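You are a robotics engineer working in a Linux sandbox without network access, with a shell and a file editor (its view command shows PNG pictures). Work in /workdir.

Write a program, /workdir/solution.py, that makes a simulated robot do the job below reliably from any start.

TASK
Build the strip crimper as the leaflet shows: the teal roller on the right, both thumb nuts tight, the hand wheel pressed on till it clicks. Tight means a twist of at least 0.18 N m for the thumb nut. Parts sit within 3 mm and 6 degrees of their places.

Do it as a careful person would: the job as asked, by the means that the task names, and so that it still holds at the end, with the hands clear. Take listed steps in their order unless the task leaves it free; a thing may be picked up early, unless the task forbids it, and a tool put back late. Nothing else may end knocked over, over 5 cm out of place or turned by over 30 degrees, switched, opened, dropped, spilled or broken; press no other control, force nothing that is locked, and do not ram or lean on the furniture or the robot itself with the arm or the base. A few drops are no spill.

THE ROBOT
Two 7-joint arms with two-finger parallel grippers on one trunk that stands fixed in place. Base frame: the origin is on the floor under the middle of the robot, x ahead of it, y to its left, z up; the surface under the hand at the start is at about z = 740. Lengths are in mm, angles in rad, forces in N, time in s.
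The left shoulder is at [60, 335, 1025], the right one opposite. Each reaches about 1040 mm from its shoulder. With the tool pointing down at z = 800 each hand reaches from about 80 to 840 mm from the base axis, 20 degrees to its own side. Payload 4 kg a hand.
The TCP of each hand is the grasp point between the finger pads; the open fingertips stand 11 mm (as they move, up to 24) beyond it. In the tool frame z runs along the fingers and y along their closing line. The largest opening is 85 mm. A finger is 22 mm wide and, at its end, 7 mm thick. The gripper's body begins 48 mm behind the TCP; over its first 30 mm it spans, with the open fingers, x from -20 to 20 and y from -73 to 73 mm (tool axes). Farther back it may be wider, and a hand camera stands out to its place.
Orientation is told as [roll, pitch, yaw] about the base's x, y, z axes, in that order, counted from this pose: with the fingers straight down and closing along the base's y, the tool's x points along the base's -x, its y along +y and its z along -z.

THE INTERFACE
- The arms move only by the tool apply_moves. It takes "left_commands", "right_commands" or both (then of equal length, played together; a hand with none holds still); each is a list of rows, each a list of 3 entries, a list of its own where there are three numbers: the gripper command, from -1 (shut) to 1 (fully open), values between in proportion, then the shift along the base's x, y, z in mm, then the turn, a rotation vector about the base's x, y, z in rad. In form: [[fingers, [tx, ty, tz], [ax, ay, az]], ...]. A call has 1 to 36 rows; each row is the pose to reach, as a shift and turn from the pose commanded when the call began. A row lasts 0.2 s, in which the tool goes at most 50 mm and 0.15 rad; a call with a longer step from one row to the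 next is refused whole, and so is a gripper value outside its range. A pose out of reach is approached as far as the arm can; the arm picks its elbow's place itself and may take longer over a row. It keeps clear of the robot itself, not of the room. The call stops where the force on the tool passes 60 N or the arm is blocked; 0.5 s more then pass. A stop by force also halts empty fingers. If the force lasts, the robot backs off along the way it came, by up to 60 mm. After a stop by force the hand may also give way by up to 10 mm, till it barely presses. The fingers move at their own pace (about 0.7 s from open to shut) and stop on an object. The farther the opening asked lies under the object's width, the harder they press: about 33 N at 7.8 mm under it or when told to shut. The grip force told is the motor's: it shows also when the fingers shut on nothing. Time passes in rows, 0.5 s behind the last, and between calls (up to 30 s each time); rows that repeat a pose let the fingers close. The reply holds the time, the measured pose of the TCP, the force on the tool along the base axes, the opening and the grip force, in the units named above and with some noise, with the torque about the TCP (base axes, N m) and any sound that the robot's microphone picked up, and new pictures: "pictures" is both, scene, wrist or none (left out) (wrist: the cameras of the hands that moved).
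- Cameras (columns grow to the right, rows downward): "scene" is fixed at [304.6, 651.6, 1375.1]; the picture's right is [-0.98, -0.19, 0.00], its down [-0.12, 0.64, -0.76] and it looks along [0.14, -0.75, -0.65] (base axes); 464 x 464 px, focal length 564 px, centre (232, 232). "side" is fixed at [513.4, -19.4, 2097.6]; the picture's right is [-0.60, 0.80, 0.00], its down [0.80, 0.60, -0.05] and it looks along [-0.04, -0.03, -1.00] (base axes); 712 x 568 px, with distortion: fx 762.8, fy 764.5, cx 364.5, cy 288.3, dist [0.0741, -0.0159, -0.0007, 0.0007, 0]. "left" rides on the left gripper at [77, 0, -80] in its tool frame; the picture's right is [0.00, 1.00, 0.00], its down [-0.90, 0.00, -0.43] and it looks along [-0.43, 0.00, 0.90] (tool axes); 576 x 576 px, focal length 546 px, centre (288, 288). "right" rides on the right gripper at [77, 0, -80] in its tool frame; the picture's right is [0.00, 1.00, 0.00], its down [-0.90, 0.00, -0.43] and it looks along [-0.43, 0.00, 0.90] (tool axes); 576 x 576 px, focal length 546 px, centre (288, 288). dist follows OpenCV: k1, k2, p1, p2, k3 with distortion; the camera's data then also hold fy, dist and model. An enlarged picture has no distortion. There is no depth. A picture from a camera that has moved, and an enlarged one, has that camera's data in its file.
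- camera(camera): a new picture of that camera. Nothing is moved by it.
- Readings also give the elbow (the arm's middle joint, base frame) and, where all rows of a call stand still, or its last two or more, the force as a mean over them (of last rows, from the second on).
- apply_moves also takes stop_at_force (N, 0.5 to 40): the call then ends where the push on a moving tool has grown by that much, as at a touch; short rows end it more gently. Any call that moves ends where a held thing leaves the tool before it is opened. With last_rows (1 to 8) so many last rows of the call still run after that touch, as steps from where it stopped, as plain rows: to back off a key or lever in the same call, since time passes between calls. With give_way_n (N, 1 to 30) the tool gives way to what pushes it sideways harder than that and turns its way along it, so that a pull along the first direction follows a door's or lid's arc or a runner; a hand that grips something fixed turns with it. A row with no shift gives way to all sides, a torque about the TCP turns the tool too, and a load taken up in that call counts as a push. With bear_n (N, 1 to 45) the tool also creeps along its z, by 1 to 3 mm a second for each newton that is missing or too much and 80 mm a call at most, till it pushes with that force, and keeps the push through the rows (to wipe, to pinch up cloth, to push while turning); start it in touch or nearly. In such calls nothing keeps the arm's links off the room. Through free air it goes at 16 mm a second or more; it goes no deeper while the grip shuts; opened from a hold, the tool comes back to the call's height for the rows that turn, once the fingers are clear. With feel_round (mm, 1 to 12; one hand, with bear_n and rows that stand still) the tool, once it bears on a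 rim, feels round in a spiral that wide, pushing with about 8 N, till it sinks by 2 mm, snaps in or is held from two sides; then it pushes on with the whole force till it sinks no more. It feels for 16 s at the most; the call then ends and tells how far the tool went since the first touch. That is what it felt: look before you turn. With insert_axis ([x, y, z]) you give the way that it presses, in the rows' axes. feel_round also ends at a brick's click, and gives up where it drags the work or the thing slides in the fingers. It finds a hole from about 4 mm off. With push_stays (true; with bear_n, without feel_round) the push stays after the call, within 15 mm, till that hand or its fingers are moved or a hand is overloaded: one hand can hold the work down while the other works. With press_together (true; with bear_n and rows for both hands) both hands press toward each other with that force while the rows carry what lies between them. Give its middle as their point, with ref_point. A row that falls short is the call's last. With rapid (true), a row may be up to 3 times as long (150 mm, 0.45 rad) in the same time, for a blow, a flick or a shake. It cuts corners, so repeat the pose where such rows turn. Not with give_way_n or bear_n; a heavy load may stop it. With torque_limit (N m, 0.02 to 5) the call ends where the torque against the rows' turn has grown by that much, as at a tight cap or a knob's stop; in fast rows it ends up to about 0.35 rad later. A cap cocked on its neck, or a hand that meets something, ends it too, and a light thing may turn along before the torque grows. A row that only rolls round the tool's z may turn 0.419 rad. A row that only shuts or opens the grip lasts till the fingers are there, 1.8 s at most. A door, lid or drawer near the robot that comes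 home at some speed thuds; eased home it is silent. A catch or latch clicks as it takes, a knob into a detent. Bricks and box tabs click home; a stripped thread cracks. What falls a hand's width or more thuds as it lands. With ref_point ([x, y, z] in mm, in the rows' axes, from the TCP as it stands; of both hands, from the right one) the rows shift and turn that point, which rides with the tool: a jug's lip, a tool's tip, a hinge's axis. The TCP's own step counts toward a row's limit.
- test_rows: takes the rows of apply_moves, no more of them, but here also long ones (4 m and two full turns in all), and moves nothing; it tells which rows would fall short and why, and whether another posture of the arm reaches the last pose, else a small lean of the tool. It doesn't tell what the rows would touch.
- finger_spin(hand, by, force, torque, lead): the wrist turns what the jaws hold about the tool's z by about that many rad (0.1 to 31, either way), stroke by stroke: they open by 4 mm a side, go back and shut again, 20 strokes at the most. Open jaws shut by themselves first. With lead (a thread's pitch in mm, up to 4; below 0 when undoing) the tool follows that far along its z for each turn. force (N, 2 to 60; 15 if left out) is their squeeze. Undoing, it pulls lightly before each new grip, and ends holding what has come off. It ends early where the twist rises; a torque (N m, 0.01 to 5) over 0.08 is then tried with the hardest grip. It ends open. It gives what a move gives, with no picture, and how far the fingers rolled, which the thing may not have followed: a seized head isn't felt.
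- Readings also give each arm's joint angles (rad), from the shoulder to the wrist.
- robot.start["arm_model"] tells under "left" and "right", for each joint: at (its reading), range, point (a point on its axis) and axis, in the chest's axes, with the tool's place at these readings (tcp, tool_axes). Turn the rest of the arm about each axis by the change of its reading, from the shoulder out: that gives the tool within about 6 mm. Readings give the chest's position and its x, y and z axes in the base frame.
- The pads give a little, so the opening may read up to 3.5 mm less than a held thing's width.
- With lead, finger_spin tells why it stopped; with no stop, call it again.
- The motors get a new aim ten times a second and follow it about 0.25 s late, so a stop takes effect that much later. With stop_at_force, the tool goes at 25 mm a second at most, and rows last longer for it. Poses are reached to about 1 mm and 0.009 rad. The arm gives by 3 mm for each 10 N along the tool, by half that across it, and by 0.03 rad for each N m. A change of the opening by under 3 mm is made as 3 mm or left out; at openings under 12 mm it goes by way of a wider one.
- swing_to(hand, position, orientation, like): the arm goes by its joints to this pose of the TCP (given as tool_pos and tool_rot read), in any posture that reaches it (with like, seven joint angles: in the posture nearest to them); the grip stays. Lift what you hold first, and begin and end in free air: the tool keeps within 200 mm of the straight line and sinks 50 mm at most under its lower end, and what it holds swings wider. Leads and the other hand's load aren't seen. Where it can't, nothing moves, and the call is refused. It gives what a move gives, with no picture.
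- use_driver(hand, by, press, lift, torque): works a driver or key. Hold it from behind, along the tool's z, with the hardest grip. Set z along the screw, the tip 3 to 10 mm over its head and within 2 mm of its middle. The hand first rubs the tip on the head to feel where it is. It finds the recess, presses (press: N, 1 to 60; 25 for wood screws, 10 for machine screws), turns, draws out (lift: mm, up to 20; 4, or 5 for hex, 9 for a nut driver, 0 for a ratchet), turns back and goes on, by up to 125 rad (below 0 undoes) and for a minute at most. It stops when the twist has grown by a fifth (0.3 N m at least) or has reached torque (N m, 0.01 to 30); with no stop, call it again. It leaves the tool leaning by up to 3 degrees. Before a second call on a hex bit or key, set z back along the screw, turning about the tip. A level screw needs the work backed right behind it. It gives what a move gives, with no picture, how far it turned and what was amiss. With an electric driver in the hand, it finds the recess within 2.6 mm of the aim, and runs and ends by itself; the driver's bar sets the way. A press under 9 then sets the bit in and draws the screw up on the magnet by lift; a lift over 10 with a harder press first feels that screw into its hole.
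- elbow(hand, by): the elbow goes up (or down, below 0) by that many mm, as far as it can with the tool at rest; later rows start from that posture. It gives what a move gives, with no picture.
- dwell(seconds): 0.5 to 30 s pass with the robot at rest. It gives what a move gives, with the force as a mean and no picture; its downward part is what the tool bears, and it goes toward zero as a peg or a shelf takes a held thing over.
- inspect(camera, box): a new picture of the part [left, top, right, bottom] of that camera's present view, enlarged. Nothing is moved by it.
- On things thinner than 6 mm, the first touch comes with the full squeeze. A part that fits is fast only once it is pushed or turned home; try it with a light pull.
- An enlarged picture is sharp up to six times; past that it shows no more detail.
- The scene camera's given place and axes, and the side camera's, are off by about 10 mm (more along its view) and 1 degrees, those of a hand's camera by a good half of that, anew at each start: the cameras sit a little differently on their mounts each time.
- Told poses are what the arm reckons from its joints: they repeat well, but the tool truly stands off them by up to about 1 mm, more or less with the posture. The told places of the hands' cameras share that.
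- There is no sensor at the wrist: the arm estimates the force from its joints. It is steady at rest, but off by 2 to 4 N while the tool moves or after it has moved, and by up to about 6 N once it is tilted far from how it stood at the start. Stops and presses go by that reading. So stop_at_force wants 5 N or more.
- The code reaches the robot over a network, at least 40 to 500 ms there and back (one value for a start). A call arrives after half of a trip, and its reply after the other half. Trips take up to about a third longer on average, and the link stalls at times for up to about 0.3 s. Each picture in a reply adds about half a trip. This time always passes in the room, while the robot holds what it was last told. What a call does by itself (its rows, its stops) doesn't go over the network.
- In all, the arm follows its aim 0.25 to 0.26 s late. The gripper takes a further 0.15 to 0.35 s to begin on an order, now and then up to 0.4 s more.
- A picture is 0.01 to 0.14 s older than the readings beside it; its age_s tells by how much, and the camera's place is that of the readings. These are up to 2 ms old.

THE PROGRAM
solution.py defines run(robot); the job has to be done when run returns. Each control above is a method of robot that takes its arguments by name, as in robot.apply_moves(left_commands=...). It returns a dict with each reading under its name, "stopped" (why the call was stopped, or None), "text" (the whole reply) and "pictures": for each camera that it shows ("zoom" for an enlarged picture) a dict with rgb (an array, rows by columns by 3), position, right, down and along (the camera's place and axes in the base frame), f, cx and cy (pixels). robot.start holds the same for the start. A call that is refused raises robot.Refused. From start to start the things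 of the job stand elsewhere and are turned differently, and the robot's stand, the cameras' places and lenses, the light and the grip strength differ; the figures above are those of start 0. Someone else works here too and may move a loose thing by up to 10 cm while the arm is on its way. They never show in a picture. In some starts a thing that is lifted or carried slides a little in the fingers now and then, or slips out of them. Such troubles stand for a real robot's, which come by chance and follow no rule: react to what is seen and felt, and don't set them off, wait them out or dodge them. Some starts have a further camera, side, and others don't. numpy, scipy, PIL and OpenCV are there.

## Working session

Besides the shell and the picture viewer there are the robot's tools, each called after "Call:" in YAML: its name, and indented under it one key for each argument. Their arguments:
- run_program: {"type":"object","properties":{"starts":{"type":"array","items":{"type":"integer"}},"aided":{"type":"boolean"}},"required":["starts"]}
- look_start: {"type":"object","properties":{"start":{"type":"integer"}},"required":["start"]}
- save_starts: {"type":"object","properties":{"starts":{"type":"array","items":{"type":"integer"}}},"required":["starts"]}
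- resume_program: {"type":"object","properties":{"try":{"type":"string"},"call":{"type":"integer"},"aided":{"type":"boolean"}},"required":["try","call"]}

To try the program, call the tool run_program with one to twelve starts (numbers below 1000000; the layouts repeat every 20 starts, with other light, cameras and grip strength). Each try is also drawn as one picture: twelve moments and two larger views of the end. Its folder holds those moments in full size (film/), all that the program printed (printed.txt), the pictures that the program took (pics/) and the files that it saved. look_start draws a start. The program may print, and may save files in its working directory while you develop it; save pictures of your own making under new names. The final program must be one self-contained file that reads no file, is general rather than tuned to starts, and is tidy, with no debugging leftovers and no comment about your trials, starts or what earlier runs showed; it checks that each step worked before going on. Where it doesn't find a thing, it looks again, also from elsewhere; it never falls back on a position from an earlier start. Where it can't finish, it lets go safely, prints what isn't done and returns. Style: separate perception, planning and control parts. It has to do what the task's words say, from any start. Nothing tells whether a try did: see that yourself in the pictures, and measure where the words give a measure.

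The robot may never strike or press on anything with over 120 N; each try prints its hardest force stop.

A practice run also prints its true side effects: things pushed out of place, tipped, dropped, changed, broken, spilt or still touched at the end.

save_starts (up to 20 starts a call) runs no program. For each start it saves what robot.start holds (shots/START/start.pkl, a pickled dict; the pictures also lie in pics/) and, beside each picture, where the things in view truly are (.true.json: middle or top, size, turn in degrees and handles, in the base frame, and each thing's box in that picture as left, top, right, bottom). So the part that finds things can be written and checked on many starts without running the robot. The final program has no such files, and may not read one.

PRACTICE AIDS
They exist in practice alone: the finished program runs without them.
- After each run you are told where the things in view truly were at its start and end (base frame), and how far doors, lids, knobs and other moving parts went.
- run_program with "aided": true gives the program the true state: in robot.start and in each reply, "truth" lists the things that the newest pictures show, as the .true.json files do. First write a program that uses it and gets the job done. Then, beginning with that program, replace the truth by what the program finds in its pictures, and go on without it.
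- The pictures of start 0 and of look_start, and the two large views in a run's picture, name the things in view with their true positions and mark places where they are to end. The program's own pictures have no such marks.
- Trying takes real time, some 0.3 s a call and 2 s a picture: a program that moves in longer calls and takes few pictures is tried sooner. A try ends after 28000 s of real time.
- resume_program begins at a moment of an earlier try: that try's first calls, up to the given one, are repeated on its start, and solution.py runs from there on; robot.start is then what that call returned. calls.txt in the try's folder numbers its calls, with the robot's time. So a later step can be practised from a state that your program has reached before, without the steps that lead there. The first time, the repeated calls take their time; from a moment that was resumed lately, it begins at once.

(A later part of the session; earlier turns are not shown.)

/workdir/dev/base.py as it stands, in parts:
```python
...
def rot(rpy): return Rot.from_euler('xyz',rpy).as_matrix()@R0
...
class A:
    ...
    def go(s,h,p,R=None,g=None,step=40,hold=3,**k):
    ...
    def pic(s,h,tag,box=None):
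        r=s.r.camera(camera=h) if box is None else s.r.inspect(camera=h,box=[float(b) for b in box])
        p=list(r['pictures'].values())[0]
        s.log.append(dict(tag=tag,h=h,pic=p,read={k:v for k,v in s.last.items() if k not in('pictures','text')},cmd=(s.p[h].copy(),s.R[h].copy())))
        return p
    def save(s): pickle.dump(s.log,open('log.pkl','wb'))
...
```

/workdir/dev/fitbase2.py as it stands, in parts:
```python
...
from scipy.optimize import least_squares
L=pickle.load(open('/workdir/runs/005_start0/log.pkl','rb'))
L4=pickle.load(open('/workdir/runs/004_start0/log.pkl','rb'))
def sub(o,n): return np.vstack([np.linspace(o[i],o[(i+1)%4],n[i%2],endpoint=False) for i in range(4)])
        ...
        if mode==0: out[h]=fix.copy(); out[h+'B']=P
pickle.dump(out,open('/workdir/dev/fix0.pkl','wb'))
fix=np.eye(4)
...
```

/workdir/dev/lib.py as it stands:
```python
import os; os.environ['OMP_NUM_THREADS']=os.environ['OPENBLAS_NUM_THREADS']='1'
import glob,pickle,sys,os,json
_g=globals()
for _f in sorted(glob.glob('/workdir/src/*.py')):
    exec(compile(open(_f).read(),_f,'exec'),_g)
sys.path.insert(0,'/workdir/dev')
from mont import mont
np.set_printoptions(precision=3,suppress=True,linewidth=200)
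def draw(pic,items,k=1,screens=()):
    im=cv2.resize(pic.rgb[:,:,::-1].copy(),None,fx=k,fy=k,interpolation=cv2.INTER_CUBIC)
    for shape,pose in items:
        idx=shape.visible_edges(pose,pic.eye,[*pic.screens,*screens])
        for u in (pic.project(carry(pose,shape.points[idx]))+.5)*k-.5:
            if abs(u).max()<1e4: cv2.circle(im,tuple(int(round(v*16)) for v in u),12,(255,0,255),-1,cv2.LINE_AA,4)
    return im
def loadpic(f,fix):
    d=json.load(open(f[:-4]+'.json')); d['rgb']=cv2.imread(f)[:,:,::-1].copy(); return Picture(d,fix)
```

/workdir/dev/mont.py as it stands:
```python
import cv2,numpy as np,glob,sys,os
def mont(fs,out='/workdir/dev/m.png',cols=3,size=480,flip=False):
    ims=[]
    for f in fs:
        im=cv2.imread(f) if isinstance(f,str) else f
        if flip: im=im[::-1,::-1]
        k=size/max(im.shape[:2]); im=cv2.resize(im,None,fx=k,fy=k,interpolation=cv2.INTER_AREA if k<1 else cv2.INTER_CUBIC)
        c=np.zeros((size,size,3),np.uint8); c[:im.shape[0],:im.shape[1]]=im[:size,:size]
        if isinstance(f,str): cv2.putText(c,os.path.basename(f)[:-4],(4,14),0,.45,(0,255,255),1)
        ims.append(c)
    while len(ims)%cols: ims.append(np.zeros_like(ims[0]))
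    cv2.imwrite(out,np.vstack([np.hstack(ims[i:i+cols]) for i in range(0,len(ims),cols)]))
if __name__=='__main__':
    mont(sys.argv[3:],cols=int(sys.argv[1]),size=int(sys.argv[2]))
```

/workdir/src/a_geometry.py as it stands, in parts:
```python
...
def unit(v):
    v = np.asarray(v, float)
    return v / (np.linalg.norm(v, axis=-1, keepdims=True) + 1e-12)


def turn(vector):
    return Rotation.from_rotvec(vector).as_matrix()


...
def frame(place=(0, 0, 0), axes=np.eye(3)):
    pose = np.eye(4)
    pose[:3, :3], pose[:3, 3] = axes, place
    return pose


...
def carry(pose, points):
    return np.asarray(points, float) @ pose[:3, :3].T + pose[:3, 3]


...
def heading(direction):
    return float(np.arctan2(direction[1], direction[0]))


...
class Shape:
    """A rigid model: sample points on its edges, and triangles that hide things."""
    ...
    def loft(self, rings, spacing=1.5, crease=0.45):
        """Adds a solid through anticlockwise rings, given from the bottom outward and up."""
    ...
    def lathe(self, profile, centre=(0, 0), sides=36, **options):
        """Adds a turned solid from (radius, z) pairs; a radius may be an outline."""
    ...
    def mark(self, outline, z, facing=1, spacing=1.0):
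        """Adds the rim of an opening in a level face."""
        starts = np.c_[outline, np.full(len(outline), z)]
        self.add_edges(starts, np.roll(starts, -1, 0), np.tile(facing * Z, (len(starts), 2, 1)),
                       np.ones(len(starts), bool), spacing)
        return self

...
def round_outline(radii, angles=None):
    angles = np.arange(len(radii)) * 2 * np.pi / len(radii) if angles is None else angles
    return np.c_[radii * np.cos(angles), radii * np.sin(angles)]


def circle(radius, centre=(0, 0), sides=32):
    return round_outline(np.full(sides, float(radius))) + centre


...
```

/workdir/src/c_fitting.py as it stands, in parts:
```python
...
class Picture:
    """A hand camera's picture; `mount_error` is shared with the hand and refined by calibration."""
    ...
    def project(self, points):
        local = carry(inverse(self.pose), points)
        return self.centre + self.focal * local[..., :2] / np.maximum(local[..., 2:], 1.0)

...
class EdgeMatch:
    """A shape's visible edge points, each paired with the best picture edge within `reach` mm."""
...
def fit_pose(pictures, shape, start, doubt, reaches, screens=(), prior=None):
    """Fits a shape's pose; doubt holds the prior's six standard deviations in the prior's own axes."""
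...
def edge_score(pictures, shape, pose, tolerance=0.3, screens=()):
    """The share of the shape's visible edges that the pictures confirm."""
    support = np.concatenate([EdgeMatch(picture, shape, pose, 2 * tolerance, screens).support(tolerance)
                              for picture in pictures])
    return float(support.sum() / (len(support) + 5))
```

View /workdir/dev/m.png

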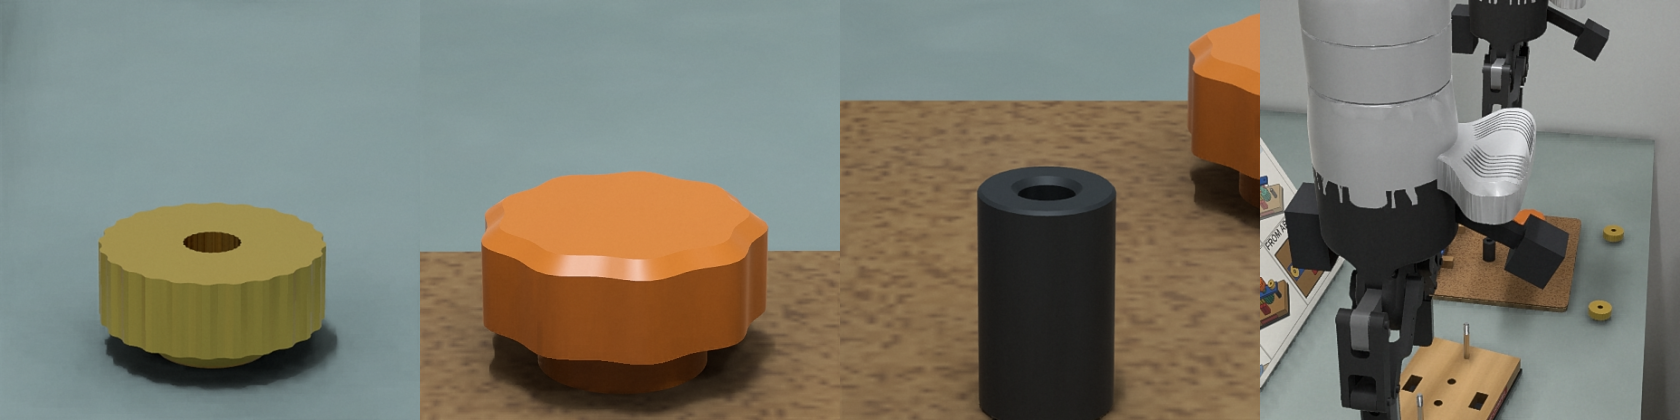

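```bash
cd /workdir/dev; cat > fitdims.py <<'E'
from lib import *
from scipy.optimize import least_squares
F=pickle.load(open('fix0.pkl','rb'))
_c={'rec':None,'i':0}
def add_edges(self, starts, ends, normals, sharp, spacing):
    counts = np.maximum(1, np.round(np.linalg.norm(ends - starts, axis=1) / spacing)).astype(int)
    if _c['i']<len(_c['rec']): counts=_c['rec'][_c['i']]
    else: _c['rec'].append(counts)
    _c['i']+=1
    index = np.repeat(np.arange(len(counts)), counts)
    share = np.concatenate([(np.arange(n) + 0.5) / n for n in counts])[:, None]
    self.points = np.vstack([self.points, starts[index] + share * (ends - starts)[index]])
    self.tangents = np.vstack([self.tangents, unit(ends - starts)[index]])
    self.normals = np.vstack([self.normals, normals[index]]); self.sharp = np.concatenate([self.sharp, sharp[index]])
Shape.add_edges=add_edges
def dims(name,mk,d0,pics,P0,sym=True,yawsearch=None,tilt=.002):
    _c['rec']=[]
    def build(d): _c['i']=0; return mk(*d)
    d=np.array(d0,float); s=build(d)
    db=[3,3,.5,tilt,tilt,1e-4 if sym else .2]
    if yawsearch is not None:
        P0=max([fit_pose(pics[:1],s,P0@frame(axes=turn(Z*a)),db,[2,1,.5]) for a in yawsearch],key=lambda P:edge_score(pics[:1],s,P))
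    P=fit_pose(pics,s,P0,db,[2,1.5,1,.6])
    Ps=[fit_pose([p],s,P,[.5,.5,.2,1e-4,1e-4,1e-4],[1,.6,.4]) for p in pics]
    for reach in(.8,.5,.3,.25):
        M=[EdgeMatch(p,s,Q,reach) for p,Q in zip(pics,Ps)]
        n=len(d)
        def poses(x): return [Q@frame(axes=turn(Z*x[n]))@frame(x[n+1+3*i:n+4+3*i]) for i,Q in enumerate(Ps)]
        def res(x):
            s2=build(x[:n]); r=[(x[:n]-d0)*.05,x[n:n+1]*(1e3 if sym else 1)]
            for m,Q in zip(M,poses(x)):
                r.append(((m.picture.project(carry(Q,s2.points[m.index]))-m.targets)*m.across).sum(1)/m.scale*np.sqrt(m.weights))
                r.append((Q[:3,3]-P[:3,3])*.3)
            return np.concatenate(r)
        x=least_squares(res,np.r_[d,0,np.zeros(3*len(pics))],loss='cauchy',f_scale=reach/4,max_nfev=15).x
        d=x[:n]; Ps=poses(x); s=build(d)
    print(name,dict(zip(mk.__code__.co_varnames,np.round(d,2).tolist())),[np.round(Q[:3,3],1) for Q in Ps],np.degrees(heading(Ps[0][:3,0])).round(1),[round(edge_score([p],s,Q,.15),2) for p,Q in zip(pics,Ps)])
    return [draw(p,[(s,Q)]) for p,Q in zip(pics,Ps)]
def r3(n,h): return loadpic(f'/workdir/runs/003_start0/pics/{n:03d}_zoom.png',F[h])
L=pickle.load(open('/workdir/runs/005_start0/log.pkl','rb'))
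side=[Picture(l['pic'],F['right']) for l in L if l['tag']=='side']
def gear(root,tip,wr,wt):
    c=np.arange(14)[:,None]*2*np.pi/14
    return round_outline(np.tile([root,tip,tip,root],14),(c+[-wr/2/root,-wt/2/tip,wt/2/tip,wr/2/root]).ravel())
def teal(root,tip,wr,wt,h,neck,top,ch,cz):
    g=gear(root,tip,wr,wt); c=unit(g)
    return Shape().lathe([(0*g,0),(g,0),(g,h),(0*g,h)]).lathe([(0,h),(neck,h),(neck,top-cz),(neck-ch,top),(0,top)])
def yellow(root,tip,wr,wt,h,bore):
    g=gear(root,tip,wr,wt)
    return Shape().lathe([(0*g,0),(g,0),(g,h),(0*g,h)]).mark(circle(bore),h)
def washer(r,h,bore,ch): return Shape().lathe([(bore,0),(r,0),(r,h),(bore+ch,h),(bore,h-ch),(bore,0)])
def pin(r,h,ch,cz): return Shape().lathe([(0,14),(r,14),(r,h-cz),(r-ch,h),(0,h)])
def guide(w,t,h,slot,hs):
    return Shape().box((w,t),0,hs).box(((w-slot)/2,t),hs,h,((w+slot)/4,0)).box(((w-slot)/2,t),hs,h,(-(w+slot)/4,0))
def spacer(r,h,bore,ch,co): return Shape().lathe([(bore,0),(r,0),(r,h-co),(r-co,h),(bore+ch,h),(bore,h-ch),(bore,0)])
def plate(l,w,h,xs,rs,xp,rp,rn): return Shape().box((l,w),0,h).mark(circle(rs,(xs,0)),h).mark(circle(rs,(-xs,0)),h).mark(circle(rp,(-xp,0)),h).mark(circle(rn,(xp,0)),h)
def nut(r,h,bore,rh,hh): return Shape().lathe([(bore,0),(rh,0),(rh,hh),(r,hh),(r,h),(bore,h),(bore,0)])
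def wheel(r,amp,h,ch,cz,rh,hh):
    a=np.arange(54)*2*np.pi/54; o=round_outline(r+amp*np.cos(9*a)); c=unit(o)
    return Shape().lathe([(0*c,0),(rh*c,0),(rh*c,hh),(o,hh),(o,h-cz),(o*(1-ch/r),h),(0*c,h)],crease=.7)
def stud(x,r,h,ch):
    s=Shape()
    for k in(-1,1): s.lathe([(0,0),(r,0),(r,h-ch),(r-ch,h),(0,h)],(k*x,0),sides=24)
    return s
Rz=lambda d:turn(Z*np.radians(d))
ims=[]
ims+=dims('teal',teal,[14.7,18.5,4.3,1.3,22,8,47,1.3,1.3],[r3(3,'left'),r3(18,'left')],frame((414,154,748),Rz(-12)),False,np.arange(4)*.112)
ims+=dims('yellow',yellow,[14.7,18.5,4.3,1.3,22,4.3],[r3(13,'left'),r3(22,'left')],frame((561.7,265,745.6),turn(Y*.31)),False,np.arange(4)*.112,tilt=.2)[:1]
ims+=dims('washer',washer,[12,4,4.3,.5],[r3(6,'left'),r3(18,'left'),r3(20,'left')],frame((508,195,756)))[2:]
ims+=dims('pin',pin,[4,48,1,1],[r3(8,'left'),r3(22,'left')],frame((515,289,748)))[1:]
ims+=dims('guide',guide,[24,12,38,2,22],[r3(15,'left'),r3(20,'left')],frame((580,161,746),Rz(-69)@turn(-X*np.pi/2))@frame((0,0,-19)),False)[:1]
ims+=dims('spacer',spacer,[8,27,3.4,.8,.4],[r3(36,'right'),side[4],side[5]],frame((445,-265,748)))[1:2]
ims+=dims('plate',plate,[144,32,5,57,3.4,17.3,4.4,8.4],[r3(34,'right'),r3(47,'right')],frame((515,-280,760),Rz(-90)),False)[1:]
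ims+=dims('nut',nut,[12.8,13,3,7,4],[r3(41,'right'),side[0],side[1]],frame((303,-181,740)))[1:2]
ims+=dims('wheel',wheel,[19.3,.7,22,1.8,1.8,12,8],[r3(38,'right'),side[2],side[3]],frame((405,-338,748),Rz(-90)),False,np.arange(4)*.175)[1:2]
L4=pickle.load(open('/workdir/runs/004_start0/log.pkl','rb'))
ims+=dims('stud',stud,[57,3,45,.8],[Picture(l['pic'],F['right']) for l in L4 if l['h']=='right' and l['tag'].startswith('base')][1:9],F['rightB'],False)[3:4]
mont(ims,cols=4,size=430)
E
time python3 fitdims.py
```

```text
teal {'root': 14.72, 'tip': 18.57, 'wr': 3.94, 'wt': 1.33, 'h': 21.95, 'neck': 8.04, 'top': 47.08, 'ch': 1.48, 'cz': 1.62} [array([413.4, 152.8, 748.4]), array([413.6, 153.8, 748.2])] -12.0 [0.85, 0.72]
yellow {'root': 14.63, 'tip': 18.5, 'wr': 3.87, 'wt': 1.33, 'h': 22.12, 'bore': 4.28} [array([560.3, 264.4, 746.4]), array([560.4, 265.2, 745.7])] 7.8 [0.79, 0.64]
washer {'r': 12.03, 'h': 3.2, 'bore': 4.25, 'ch': 0.01} [array([507.3, 194.2, 758.3]), array([507.8, 195.2, 756.6]), array([507.7, 195. , 756.8])] 0.0 [0.76, 0.66, 0.71]
pin {'r': 3.99, 'h': 49.08, 'ch': 1.21, 'cz': 1.57} [array([514.1, 288.3, 748.1]), array([514.6, 288.9, 747.2])] -0.0 [0.53, 0.73]
guide {'w': 23.84, 't': 12.05, 'h': 37.07, 'slot': 1.94, 'hs': 20.74} [array([562.1, 153.7, 745.2]), array([562.5, 154.3, 745.8])] -69.0 [0.75, 0.55]
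spacer {'r': 8.02, 'h': 26.93, 'bore': 3.37, 'ch': 0.81, 'co': 0.4} [array([ 444.2, -265.8,  747.6]), array([ 444.8, -266.1,  747.5]), array([ 444. , -265.7,  747.5])] 0.0 [0.85, 0.77, 0.87]
plate {'l': 144.51, 'w': 32.11, 'h': 5.07, 'xs': 58.17, 'rs': 3.47, 'xp': 17.35, 'rp': 4.46, 'rn': 8.56} [array([ 514.4, -280.9,  759.2]), array([ 514.5, -279.9,  758.9])] -89.9 [0.87, 0.94]
nut {'r': 13.22, 'h': 12.95, 'bore': 3.36, 'rh': 6.81, 'hh': 3.92} [array([ 302.2, -182.1,  739.7]), array([ 302.4, -182.4,  739.7]), array([ 301.8, -182.3,  739.7])] -0.0 [0.72, 0.79, 0.7]
wheel {'r': 19.54, 'amp': 0.82, 'h': 22.01, 'ch': 2.52, 'cz': 2.02, 'rh': 12.07, 'hh': 7.94} [array([ 404.3, -338.8,  747.7]), array([ 404.8, -339.2,  747.6]), array([ 404.1, -338.9,  747.6])] -59.9 [0.89, 0.88, 0.92]
stud {'x': 57.88, 'r': 2.98, 'h': 45.06, 'ch': 0.97} [array([445. ,   3.4, 764.1]), array([445. ,   3.4, 764. ]), array([445.1,   3.1, 764. ]), array([444.4,   3.6, 764.3]), array([445. ,   3.4, 764.3]), array([445.1,   3.4, 761.7]), array([444.9,   3.6, 764.2]), array([445. ,   4.2, 762.5])] -101.5 [0.64, 0.6, 0.85, 0.72, 0.7, 0.47, 0.57, 0.39]
real	0m17.746s
user	0m15.651s
sys	0m2.144s
```

View /workdir/dev/m.png

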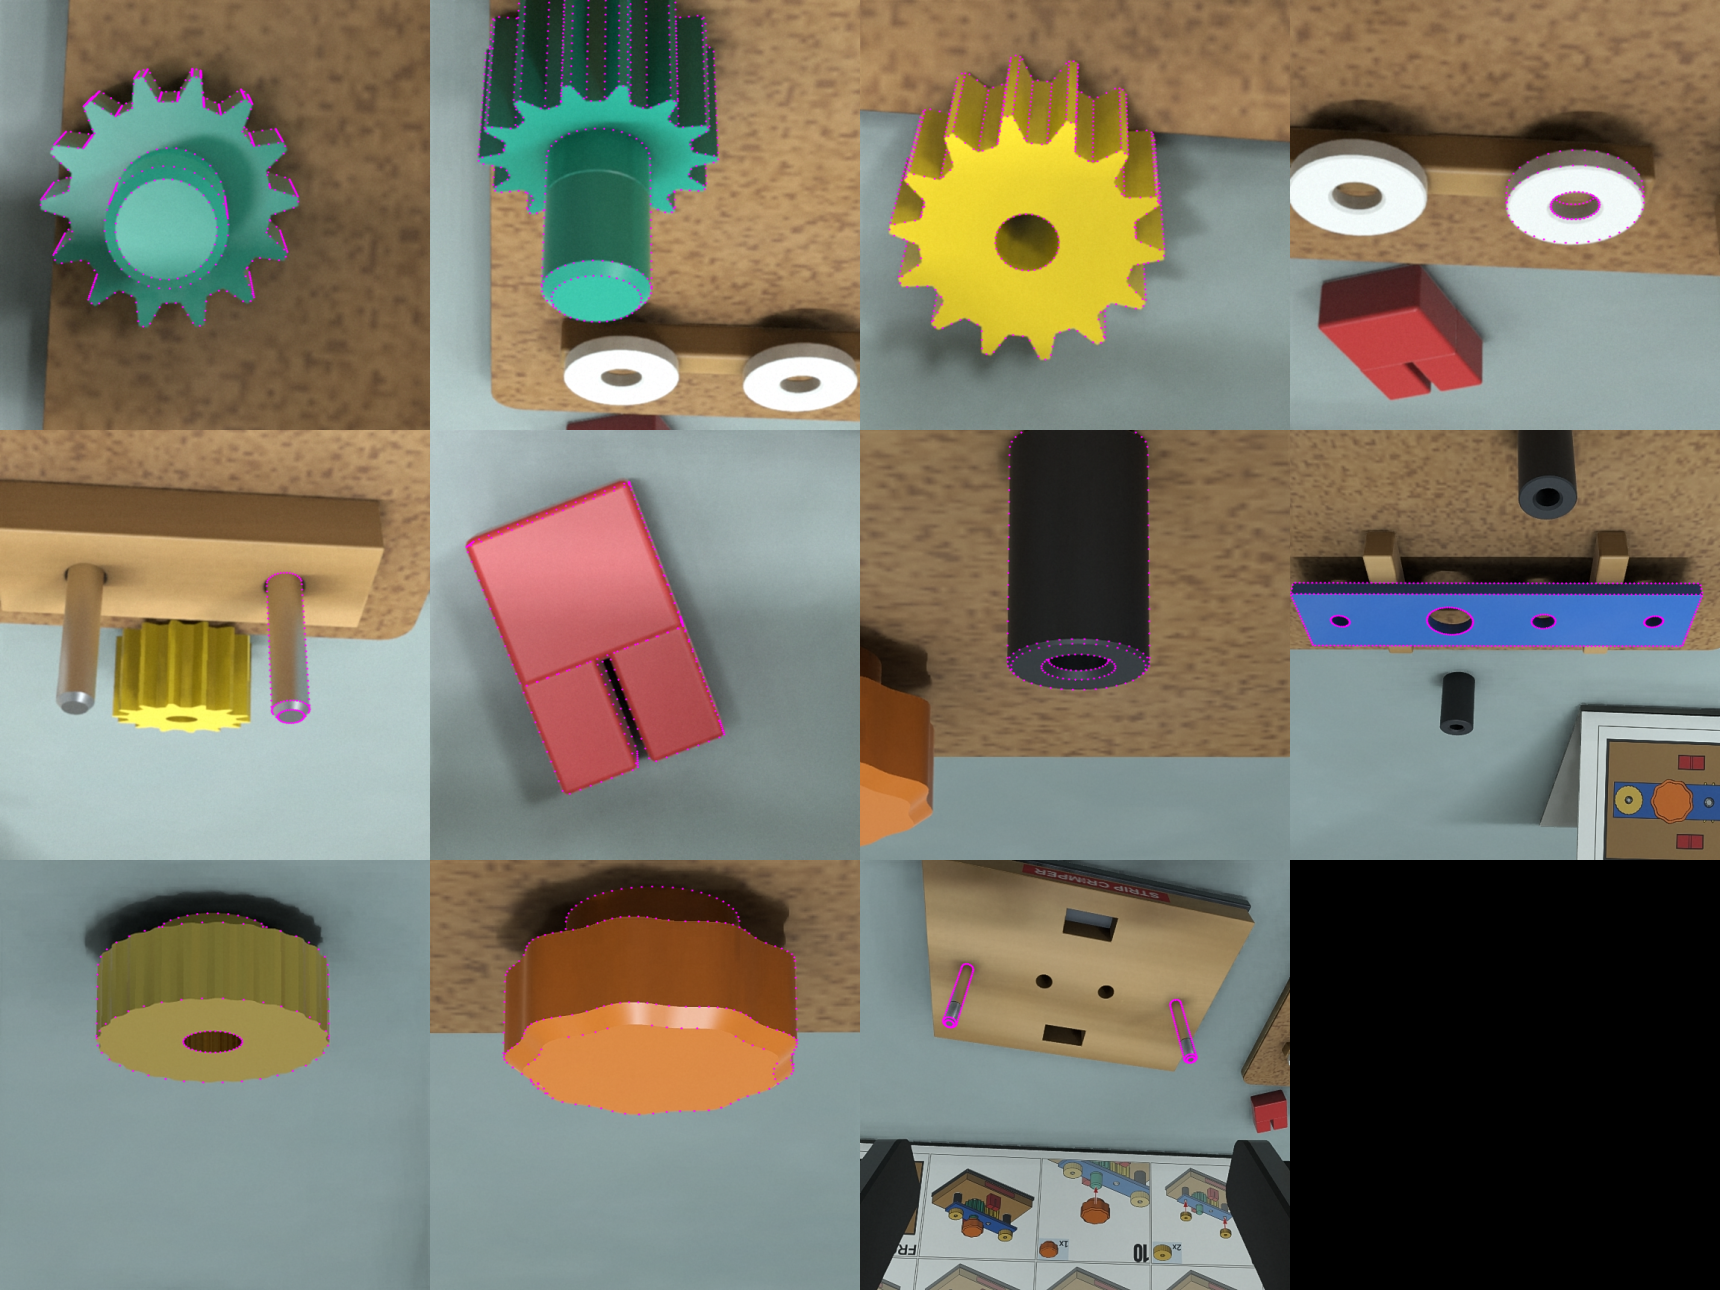

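```bash
cd /workdir/dev; cat > fingers.py <<'E'
from lib import *
F=pickle.load(open('fix0.pkl','rb'))
L4=pickle.load(open('/workdir/runs/004_start0/log.pkl','rb'))
ims=[]
def rect(p,o,u,v,n=(500,640),k=10):
    g=np.stack(np.meshgrid(np.arange(n[0]),np.arange(n[1])),-1)/k
    P=np.array(o)+g[...,:1]*u+g[...,1:]*v
    im=cv2.remap(p.rgb,p.project(carry(p.tool,P)).astype(np.float32),None,cv2.INTER_CUBIC)
    im=(255*(im/255.)**.5).astype(np.uint8)[:,:,::-1].copy()
    for i in range(0,n[0],5*k): cv2.line(im,(i,0),(i,8),(0,255,255))
    for i in range(0,n[1],5*k): cv2.line(im,(0,i),(8,i),(0,255,255))
    return im
for l in L4:
    if l['h']=='right' and l['tag']=='fingerz':
        w=l['read']['right_opening']; p=Picture(l['pic'],F['right'])
        if w>40: ims.append(rect(p,(-25,w/2,-30),X,Z)); ims.append(rect(p,(-25,-w/2,-30),X,Z))
        if 10<w<13: ims.append(rect(p,(11,-25,-30),Y,Z))
cv2.imwrite('m.png',np.hstack(ims))
E
python3 fingers.py
```

```text
(no output)
```

View /workdir/dev/m.png

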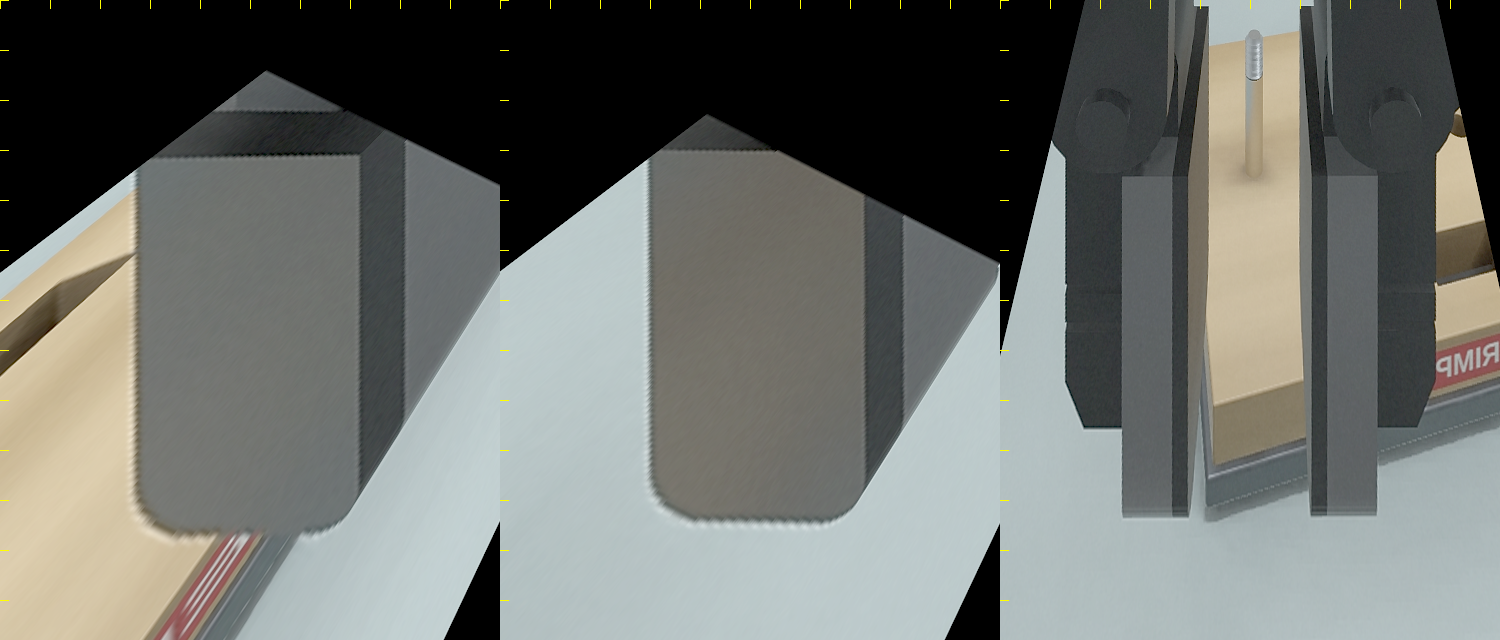

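```bash
cd /workdir/dev; cat > fitfing.py <<'E'
exec(open('fitdims.py').read().split("def r3")[0])
L4=pickle.load(open('/workdir/runs/004_start0/log.pkl','rb'))
def pads(w,tip,half,length,rc,t,sil):
    s=Shape()
    a=np.linspace(0,np.pi/2,5)
    o=np.vstack([[half,tip-length],np.c_[half-rc+rc*np.cos(a),tip-rc+rc*np.sin(a)],np.c_[-half+rc-rc*np.sin(a),tip-rc+rc*np.cos(a)],[-half,tip-length]])
    c=np.array([0,tip-10]);
    for y0,y1 in((w/2,w/2+sil),(w/2+sil,w/2+t),(-w/2-sil,-w/2),(-w/2-t,-w/2-sil)):
        s.loft([np.c_[q[:,0],np.full(len(q),y),q[:,1]] for q,y in((0*o+c,y1),(o,y1),(o,y0),(0*o+c,y0))])
    return s
ims=[]
for h in('left','right'):
    fix=F[h]; f0=fix.copy()
    LL=[l for l in L4 if l['h']==h and l['tag'].startswith('finger')]
    pics=[Picture(l['pic'],fix) for l in LL]; ws=[l['read'][h+'_opening'] for l in LL]
    U=sorted(set(ws)); ui=[U.index(w) for w in ws]
    tip0=lambda w:24.2-57.15+np.sqrt(57.15**2-((w-9.3)/2)**2)*1
    x=np.r_[np.zeros(6),11,37.5,5,6.6,1.5,[tip0(w)+ (w/85)**2*1.2 for w in U],np.zeros(len(U))]; x0=x.copy(); n=len(U)
    _c['rec']=[]
    def shapes(x):
        S=[]
        for i,w in enumerate(U): _c['i']=0; S.append(pads(w+x[11+n+i],x[11+i],*x[6:11]))
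        return S
    for reach in(1.5,1,.6,.4,.3):
        S=shapes(x); M=[EdgeMatch(p,S[i],p.tool,reach) for p,i in zip(pics,ui)]
        def res(x):
            fix[:]=f0@frame(x[:3],turn(x[3:6]/100)); S=shapes(x); r=[x[:3]*.3,x[3:6]*1,(x-x0)[6:]*.05,[(x[6]-11)*10]]
            for m,i in zip(M,ui):
                r.append(((m.picture.project(carry(m.picture.tool,S[i].points[m.index]))-m.targets)*m.across).sum(1)/m.scale*np.sqrt(m.weights))
            return np.concatenate(r)
        x=least_squares(res,x,loss='cauchy',f_scale=reach/4,max_nfev=10).x; r=res(x)
    print(h,x[:6],x[6:11],'\n',U,x[11:11+n],x[11+n:],np.median(abs(r)))
    S=shapes(x); ims+=[draw(pics[k],[(S[ui[k]],pics[k].tool)]) for k in(0,5)]
mont(ims,cols=4,size=430)
E
time python3 fitfing.py
```

```text
left [ 0.071  0.033 -0.102  0.044  0.104 -0.194] [10.999 37.626  4.904  6.622  1.488] 
 [0.0, 12.2, 25.2, 42.3, 64.4, 85.0] [24.629 25.028 24.625 22.911 18.5   11.423] [-1.71   0.416  0.525  0.534  0.574  1.1  ] 0.023280344579694776
right [-0.264  0.016 -0.104 -0.111  0.28  -0.307] [10.999 37.523  4.821  6.596  1.565] 
 [0.0, 12.2, 25.2, 42.3, 64.4, 85.0] [24.537 24.905 24.502 22.802 18.467 11.438] [-1.832  0.147  0.176  0.083 -0.005  0.406] 0.011681954280550215
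real	0m26.659s
user	0m25.734s
sys	0m0.964s
```

View /workdir/dev/m.png

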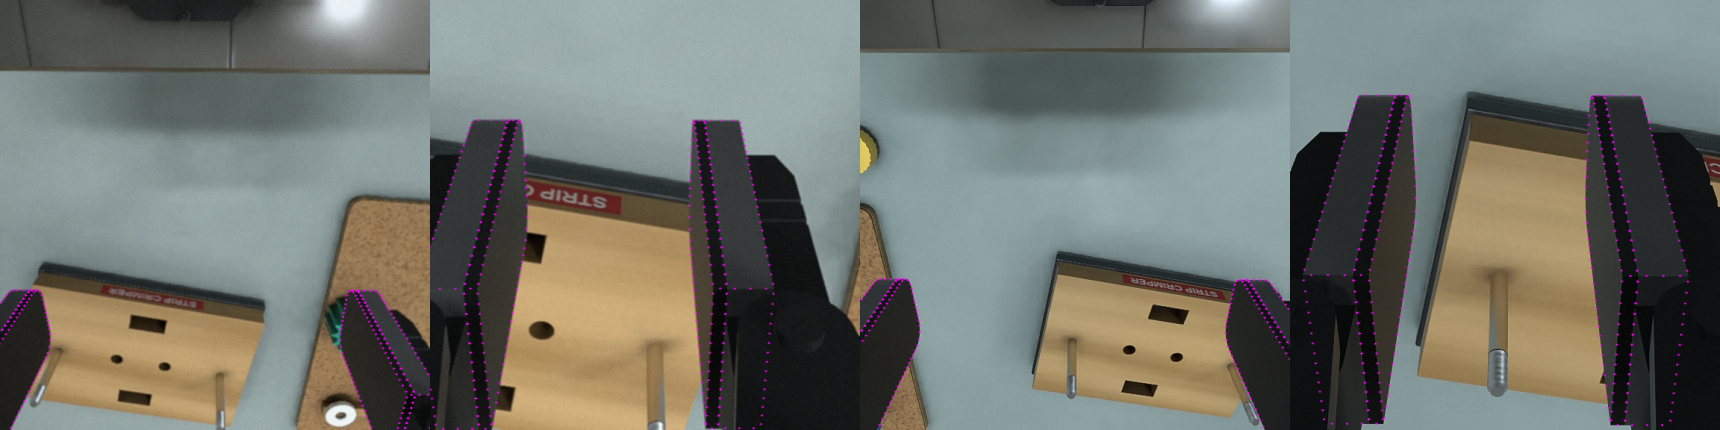

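```bash
cd /workdir; cat dev/base.py > solution.py; cat >> solution.py <<'E'
def run(robot):
    a=A(robot)
    a.go('left',[380,380,1000],rot([0,0,.5]))
    h='right'
    for p,pitch in (([480,-150,1150],-.9),([480,-50,1150],-.9),([480,-50,1230],-.9),([520,-50,1150],-.3),([520,-180,1150],-.3),([520,80,1150],-.3)):
        a.go(h,p,rot([0,pitch,0])); a.pic(h,'shelf')
    a.go(h,[470,-120,1000],rot([0,0,0]))
    # touch tests on the table
    for g,pitch in ((-.7,0),(0,0),(-.4,.785),(-.4,.4)):
        a.go(h,[450,-115,800],rot([0,pitch,-1.57]),g=g,hold=5)
        a.go(h,[450,-115,770],hold=2); a.pic(h,'pre',[200,200,400,400])
        rows=[[g,[0,0,-.5*(i+1)],[0,0,0]] for i in range(30)]
        r=robot.apply_moves(right_commands=rows,stop_at_force=6); a.last=r; print(r['text'] if g==-.7 else r['stopped'])
        r=robot.dwell(seconds=.5); print(r['right_tool_pos'],r['right_mean force'],r['right_opening'])
        p=a.pic(h,'touch',[200,200,400,400]); p0=np.array(r['right_tool_pos'])
        r=robot.apply_moves(right_commands=[[g,[0,0,20],[0,0,0]]]*3); print('after +20',np.array(r['right_tool_pos'])-p0,r['right_mean force'])
        a.p[h]=np.array(r['right_tool_pos'])
        a.go(h,[450,-115,830])
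    a.go(h,[450,-115,950],rot([0,0,-1.57]))
    rows=[[1,[0,0,0],list(Rot.from_rotvec([0,0,-.4*(i+1)]).as_rotvec())] for i in range(10)]
    print(robot.test_rows(right_commands=rows)['text'])
    r=robot.apply_moves(right_commands=rows); print(r['right_tool_rot'],r['right_joint angles'],r['stopped'])
    rows=[[1,[0,0,0],[0,0,.4*(i+1)]] for i in range(18)]
    print(robot.test_rows(right_commands=rows)['text'])
    r=robot.apply_moves(right_commands=rows); print(r['text'])
    a.save()
E
```

```text
(no output)
```

Call:
run_program:
  starts: [0]

```text
start 0: the program crashed; ended at 87 s after 50 calls; force stops 0; side effects: none; picture: runs/006_start0/film.png
truly, at the start (base frame, mm): crimper base middle [446.0, 4.0, 775.0], turned -102.0 degrees; axle pin middle [515.0, 289.0, 772.0], turned -94.0 degrees; thick washer middle [508.0, 195.0, 758.0], turned -94.0 degrees; spacer middle [599.0, -300.0, 753.0], turned 151.0 degrees; slotted strip guide middle [375.0, 289.0, 767.0], turned -94.0 degrees; axle pin middle [512.0, 244.0, 772.0], turned -94.0 degrees; thick washer middle [506.0, 157.0, 758.0], turned -94.0 degrees; spacer middle [445.0, -265.0, 761.0], turned -90.0 degrees; slotted strip guide middle [580.0, 161.0, 746.0], turned -69.0 degrees; short fluted roller middle [565.0, 265.0, 756.0], turned -71.0 degrees; necked fluted roller middle [414.0, 154.0, 771.0], turned -12.0 degrees; top plate middle [515.0, -280.0, 762.0], turned -90.0 degrees; thumb nut middle [303.0, -181.0, 746.0], turned -80.0 degrees; thumb nut middle [297.0, -350.0, 746.0], turned 167.0 degrees; hand wheel middle [405.0, -338.0, 759.0], turned -90.0 degrees; board of frame parts middle [450.0, -280.0, 750.0], turned -90.0 degrees
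truly, at the end (base frame, mm): crimper base middle [446.0, 4.0, 775.0], turned -102.0 degrees; axle pin middle [515.0, 289.0, 772.0], turned -94.0 degrees; thick washer middle [508.0, 195.0, 758.0], turned -94.0 degrees; spacer middle [599.0, -300.0, 753.0], turned 151.0 degrees; slotted strip guide middle [375.0, 289.0, 767.0], turned -94.0 degrees; axle pin middle [512.0, 244.0, 772.0], turned -94.0 degrees; thick washer middle [506.0, 157.0, 758.0], turned -94.0 degrees; slotted strip guide middle [580.0, 161.0, 746.0], turned -69.0 degrees; short fluted roller middle [565.0, 265.0, 756.0], turned -71.0 degrees; necked fluted roller middle [414.0, 154.0, 771.0], turned -12.0 degrees; top plate middle [515.0, -280.0, 762.0], turned -90.0 degrees; thumb nut middle [303.0, -181.0, 746.0], turned -80.0 degrees; thumb nut middle [297.0, -350.0, 746.0], turned 167.0 degrees; hand wheel middle [405.0, -338.0, 759.0], turned -90.0 degrees; board of frame parts middle [450.0, -280.0, 750.0], turned -90.0 degrees; board of rollers middle [441.0, 234.0, 751.0], turned -94.0 degrees
ght joints allow a turn about the tool's z of: [5.76, -2.618]", 'the right upper arm leant on something, up to 44 N', 'hardest press of base, trunk or arm so far: 44 N']
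SHORT right [ 450 -115  770] [450.0, -100.5, 788.8] [0.022, 0.771, -1.532] stopped in row 2 (right hand): the arm was blocked (upper arm on something outside); the commanded pose is now the measured one ['t: 57.0', "right joints allow a turn about the tool's z of: [5.76, -2.618]", 'the right upper arm leant on something, up to 74 N', 'hardest press of base, trunk or arm so far: 68 N', 'stops so far: 1', 'stopped in row 2 (right hand): the arm was blocked (upper arm on something outside); the commanded pose is now the measured one']
stopped in row 28 (right hand): the force on the tool changed by as much as was asked; the commanded pose now lies on the row's line, as far along as the tool got
[450.1, -100.5, 777.4] [-0.61, 1.86, 1.48] 25.2
after +20 [ 0.   0.3 19.5] [-0.59, 1.66, 0.39]
SHORT right [ 450 -115  830] [449.7, -109.9, 819.5] [0.022, 0.771, -1.53] stopped in row 3 (right hand): the arm was blocked (upper arm on something outside); the commanded pose is now the measured one ['t: 68.3', "right joints allow a turn about the tool's z of: [5.76, -2.618]", 'the right upper arm leant on something, up to 24 N', 'hardest press of base, trunk or arm so far: 68 N', 'stops so far: 2', 'stopped in row 3 (right hand): the arm was blocked (upper arm on something outside); the commanded pose is now the measured one']
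stopped in row 9 (right hand): the force on the tool changed by as much as was asked; the commanded pose now lies on the row's line, as far along as the tool got
[450.8, -115.4, 766.5] [-0.61, 0.05, 2.63] 25.2
after +20 [-0.7 -0.1 19.5] [-0.22, 0.67, 0.08]
every row is in reach
[-0.001, 0.004, 0.712] [1.318, 0.974, 1.681, 1.679, -0.962, 1.6, -2.025] None
Traceback (most recent call last):
  File "solution.py", line 61, in run
    print(robot.test_rows(right_commands=rows)['text'])
          ~~~~~~~~~~~~~~~^^^^^^^^^^^^^^^^^^^^^
Refused: 7.2 is not a number from -6.98132 to 6.98132
```

```bash
cd /workdir/dev; grep -v '^left_' ../runs/006_start0/printed.txt | head -60; python3 - <<'E'
from lib import *
F=pickle.load(open('fix0.pkl','rb'))
L=pickle.load(open('/workdir/runs/006_start0/log.pkl','rb'))
for l in L:
    if l['tag']=='touch': print(Picture(l['pic'],F['right']).tool[:3,3])
mont([l['pic']['rgb'][::-1,::-1,::-1] for l in L if l['tag']=='shelf'],cols=3,size=400)
E
```

```text
t: 33.0
right_tool_pos: [449.8, -114.7, 764.4]
right_tool_rot: [-0.002, 0.004, -1.567]
right_wrist_force: [-0.4, 0.5, 1.2]
right_torque: [-0.24, -0.11, -0.06]
right_opening: 12.2
right_finger_force: 0.0
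right_joint angles: [0.079, 0.846, -0.654, 1.841, 0.756, 0.723, 0.41]
right_elbow: [371.9, -311.8, 1305.9]
right joints allow a turn about the tool's z of: [5.061, -2.967]
chest position: [-0.1, -0.1, 1024.9]
chest axes: [[1.0, 0.0, 0.0], [0.0, 1.0, 0.0], [0.0, 0.0, 1.0]]
stopped in row 17 (right hand): the force on the tool changed by as much as was asked; the commanded pose now lies on the row's line, as far along as the tool got
[449.8, -114.7, 764.4] [-0.29, 0.54, 1.09] 12.2
after +20 [ 0.1 -0.5 19.5] [-0.33, -0.18, -0.2]
stopped in row 21 (right hand): the force on the tool changed by as much as was asked; the commanded pose now lies on the row's line, as far along as the tool got
[449.9, -114.9, 762.3] [-0.6, 1.4, 1.3] 42.3
after +20 [ 0.1  0.  19.9] [-0.46, 0.67, 0.75]
SHORT right [ 450 -115  800] [449.4, -110.3, 802.6] [0.019, 0.777, -1.541] None ['t: 55.0', "right joints allow a turn about the tool's z of: [5.76, -2.618]", 'the right upper arm leant on something, up to 44 N', 'hardest press of base, trunk or arm so far: 44 N']
SHORT right [ 450 -115  770] [450.0, -100.5, 788.8] [0.022, 0.771, -1.532] stopped in row 2 (right hand): the arm was blocked (upper arm on something outside); the commanded pose is now the measured one ['t: 57.0', "right joints allow a turn about the tool's z of: [5.76, -2.618]", 'the right upper arm leant on something, up to 74 N', 'hardest press of base, trunk or arm so far: 68 N', 'stops so far: 1', 'stopped in row 2 (right hand): the arm was blocked (upper arm on something outside); the commanded pose is now the measured one']
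stopped in row 28 (right hand): the force on the tool changed by as much as was asked; the commanded pose now lies on the row's line, as far along as the tool got
[450.1, -100.5, 777.4] [-0.61, 1.86, 1.48] 25.2
after +20 [ 0.   0.3 19.5] [-0.59, 1.66, 0.39]
SHORT right [ 450 -115  830] [449.7, -109.9, 819.5] [0.022, 0.771, -1.53] stopped in row 3 (right hand): the arm was blocked (upper arm on something outside); the commanded pose is now the measured one ['t: 68.3', "right joints allow a turn about the tool's z of: [5.76, -2.618]", 'the right upper arm leant on something, up to 24 N', 'hardest press of base, trunk or arm so far: 68 N', 'stops so far: 2', 'stopped in row 3 (right hand): the arm was blocked (upper arm on something outside); the commanded pose is now the measured one']
stopped in row 9 (right hand): the force on the tool changed by as much as was asked; the commanded pose now lies on the row's line, as far along as the tool got
[450.8, -115.4, 766.5] [-0.61, 0.05, 2.63] 25.2
after +20 [-0.7 -0.1 19.5] [-0.22, 0.67, 0.08]
every row is in reach
[-0.001, 0.004, 0.712] [1.318, 0.974, 1.681, 1.679, -0.962, 1.6, -2.025] None
Traceback (most recent call last):
  File "solution.py", line 61, in run
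    print(robot.test_rows(right_commands=rows)['text'])
          ~~~~~~~~~~~~~~~^^^^^^^^^^^^^^^^^^^^^
Refused: 7.2 is not a number from -6.98132 to 6.98132Traceback (most recent call last):
  File "<stdin>", line 3, in <module>
FileNotFoundError: [Errno 2] No such file or directory: '/workdir/runs/006_start0/log.pkl'
```

View /workdir/dev/m.png

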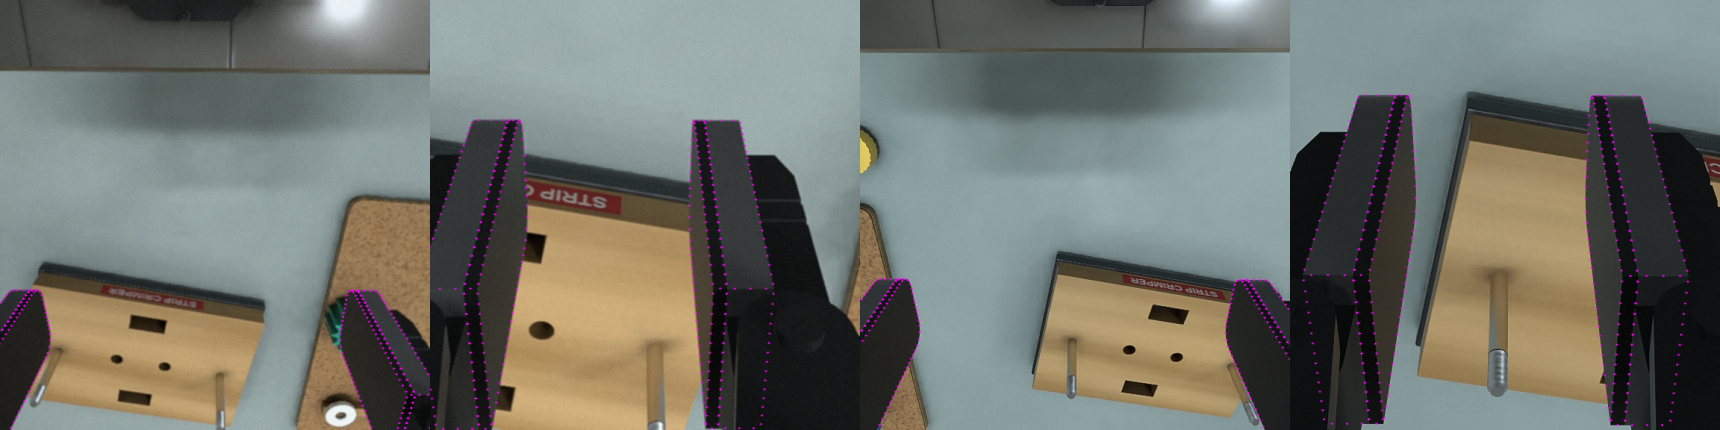

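```bash
cd /workdir/dev; ls ../runs/006_start0/film ../runs/006_start0/pics | tr '\n' ' '; python3 - <<'E'
from lib import *
fs=sorted(glob.glob('/workdir/runs/006_start0/pics/*right.png'))[1:7]
ff=sorted(glob.glob('/workdir/runs/006_start0/film/*'))
mont([cv2.imread(f)[::-1,::-1] for f in fs]+ff[6:9],cols=3,size=420)
F=pickle.load(open('fix0.pkl','rb'))
for f in sorted(glob.glob('/workdir/runs/006_start0/pics/*zoom.png')): print(loadpic(f,F['right']).tool[:3,3])
E
```

```text
../runs/006_start0/film: 00_0s.png 01_6s.png 02_16s.png 03_23s.png 04_28s.png 05_34s.png 06_47s.png 07_55s.png 08_64s.png 09_71s.png 10_82s.png 11_87s.png  ../runs/006_start0/pics: 000_left.json 000_left.png 000_right.json 000_right.png 000_scene.json 000_scene.png 000_side.json 000_side.png 004_right.json 004_right.png 006_right.json 006_right.png 009_right.json 009_right.png 011_right.json 011_right.png 014_right.json 014_right.png 016_right.json 016_right.png 022_zoom.json 022_zoom.png 026_zoom.json 026_zoom.png 032_zoom.json 032_zoom.png 036_zoom.json 036_zoom.png 042_zoom.json 042_zoom.png 046_zoom.json 046_zoom.png 052_zoom.json 052_zoom.png 056_zoom.json 056_zoom.png [ 449.582 -116.358  770.664]
[ 449.595 -116.159  764.565]
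[ 449.6   -116.149  770.355]
[ 449.568 -116.056  762.462]
[ 449.553 -101.686  788.68 ]
[ 449.362 -101.627  777.28 ]
[ 449.43  -116.573  770.457]
[ 450.339 -116.704  766.569]
```

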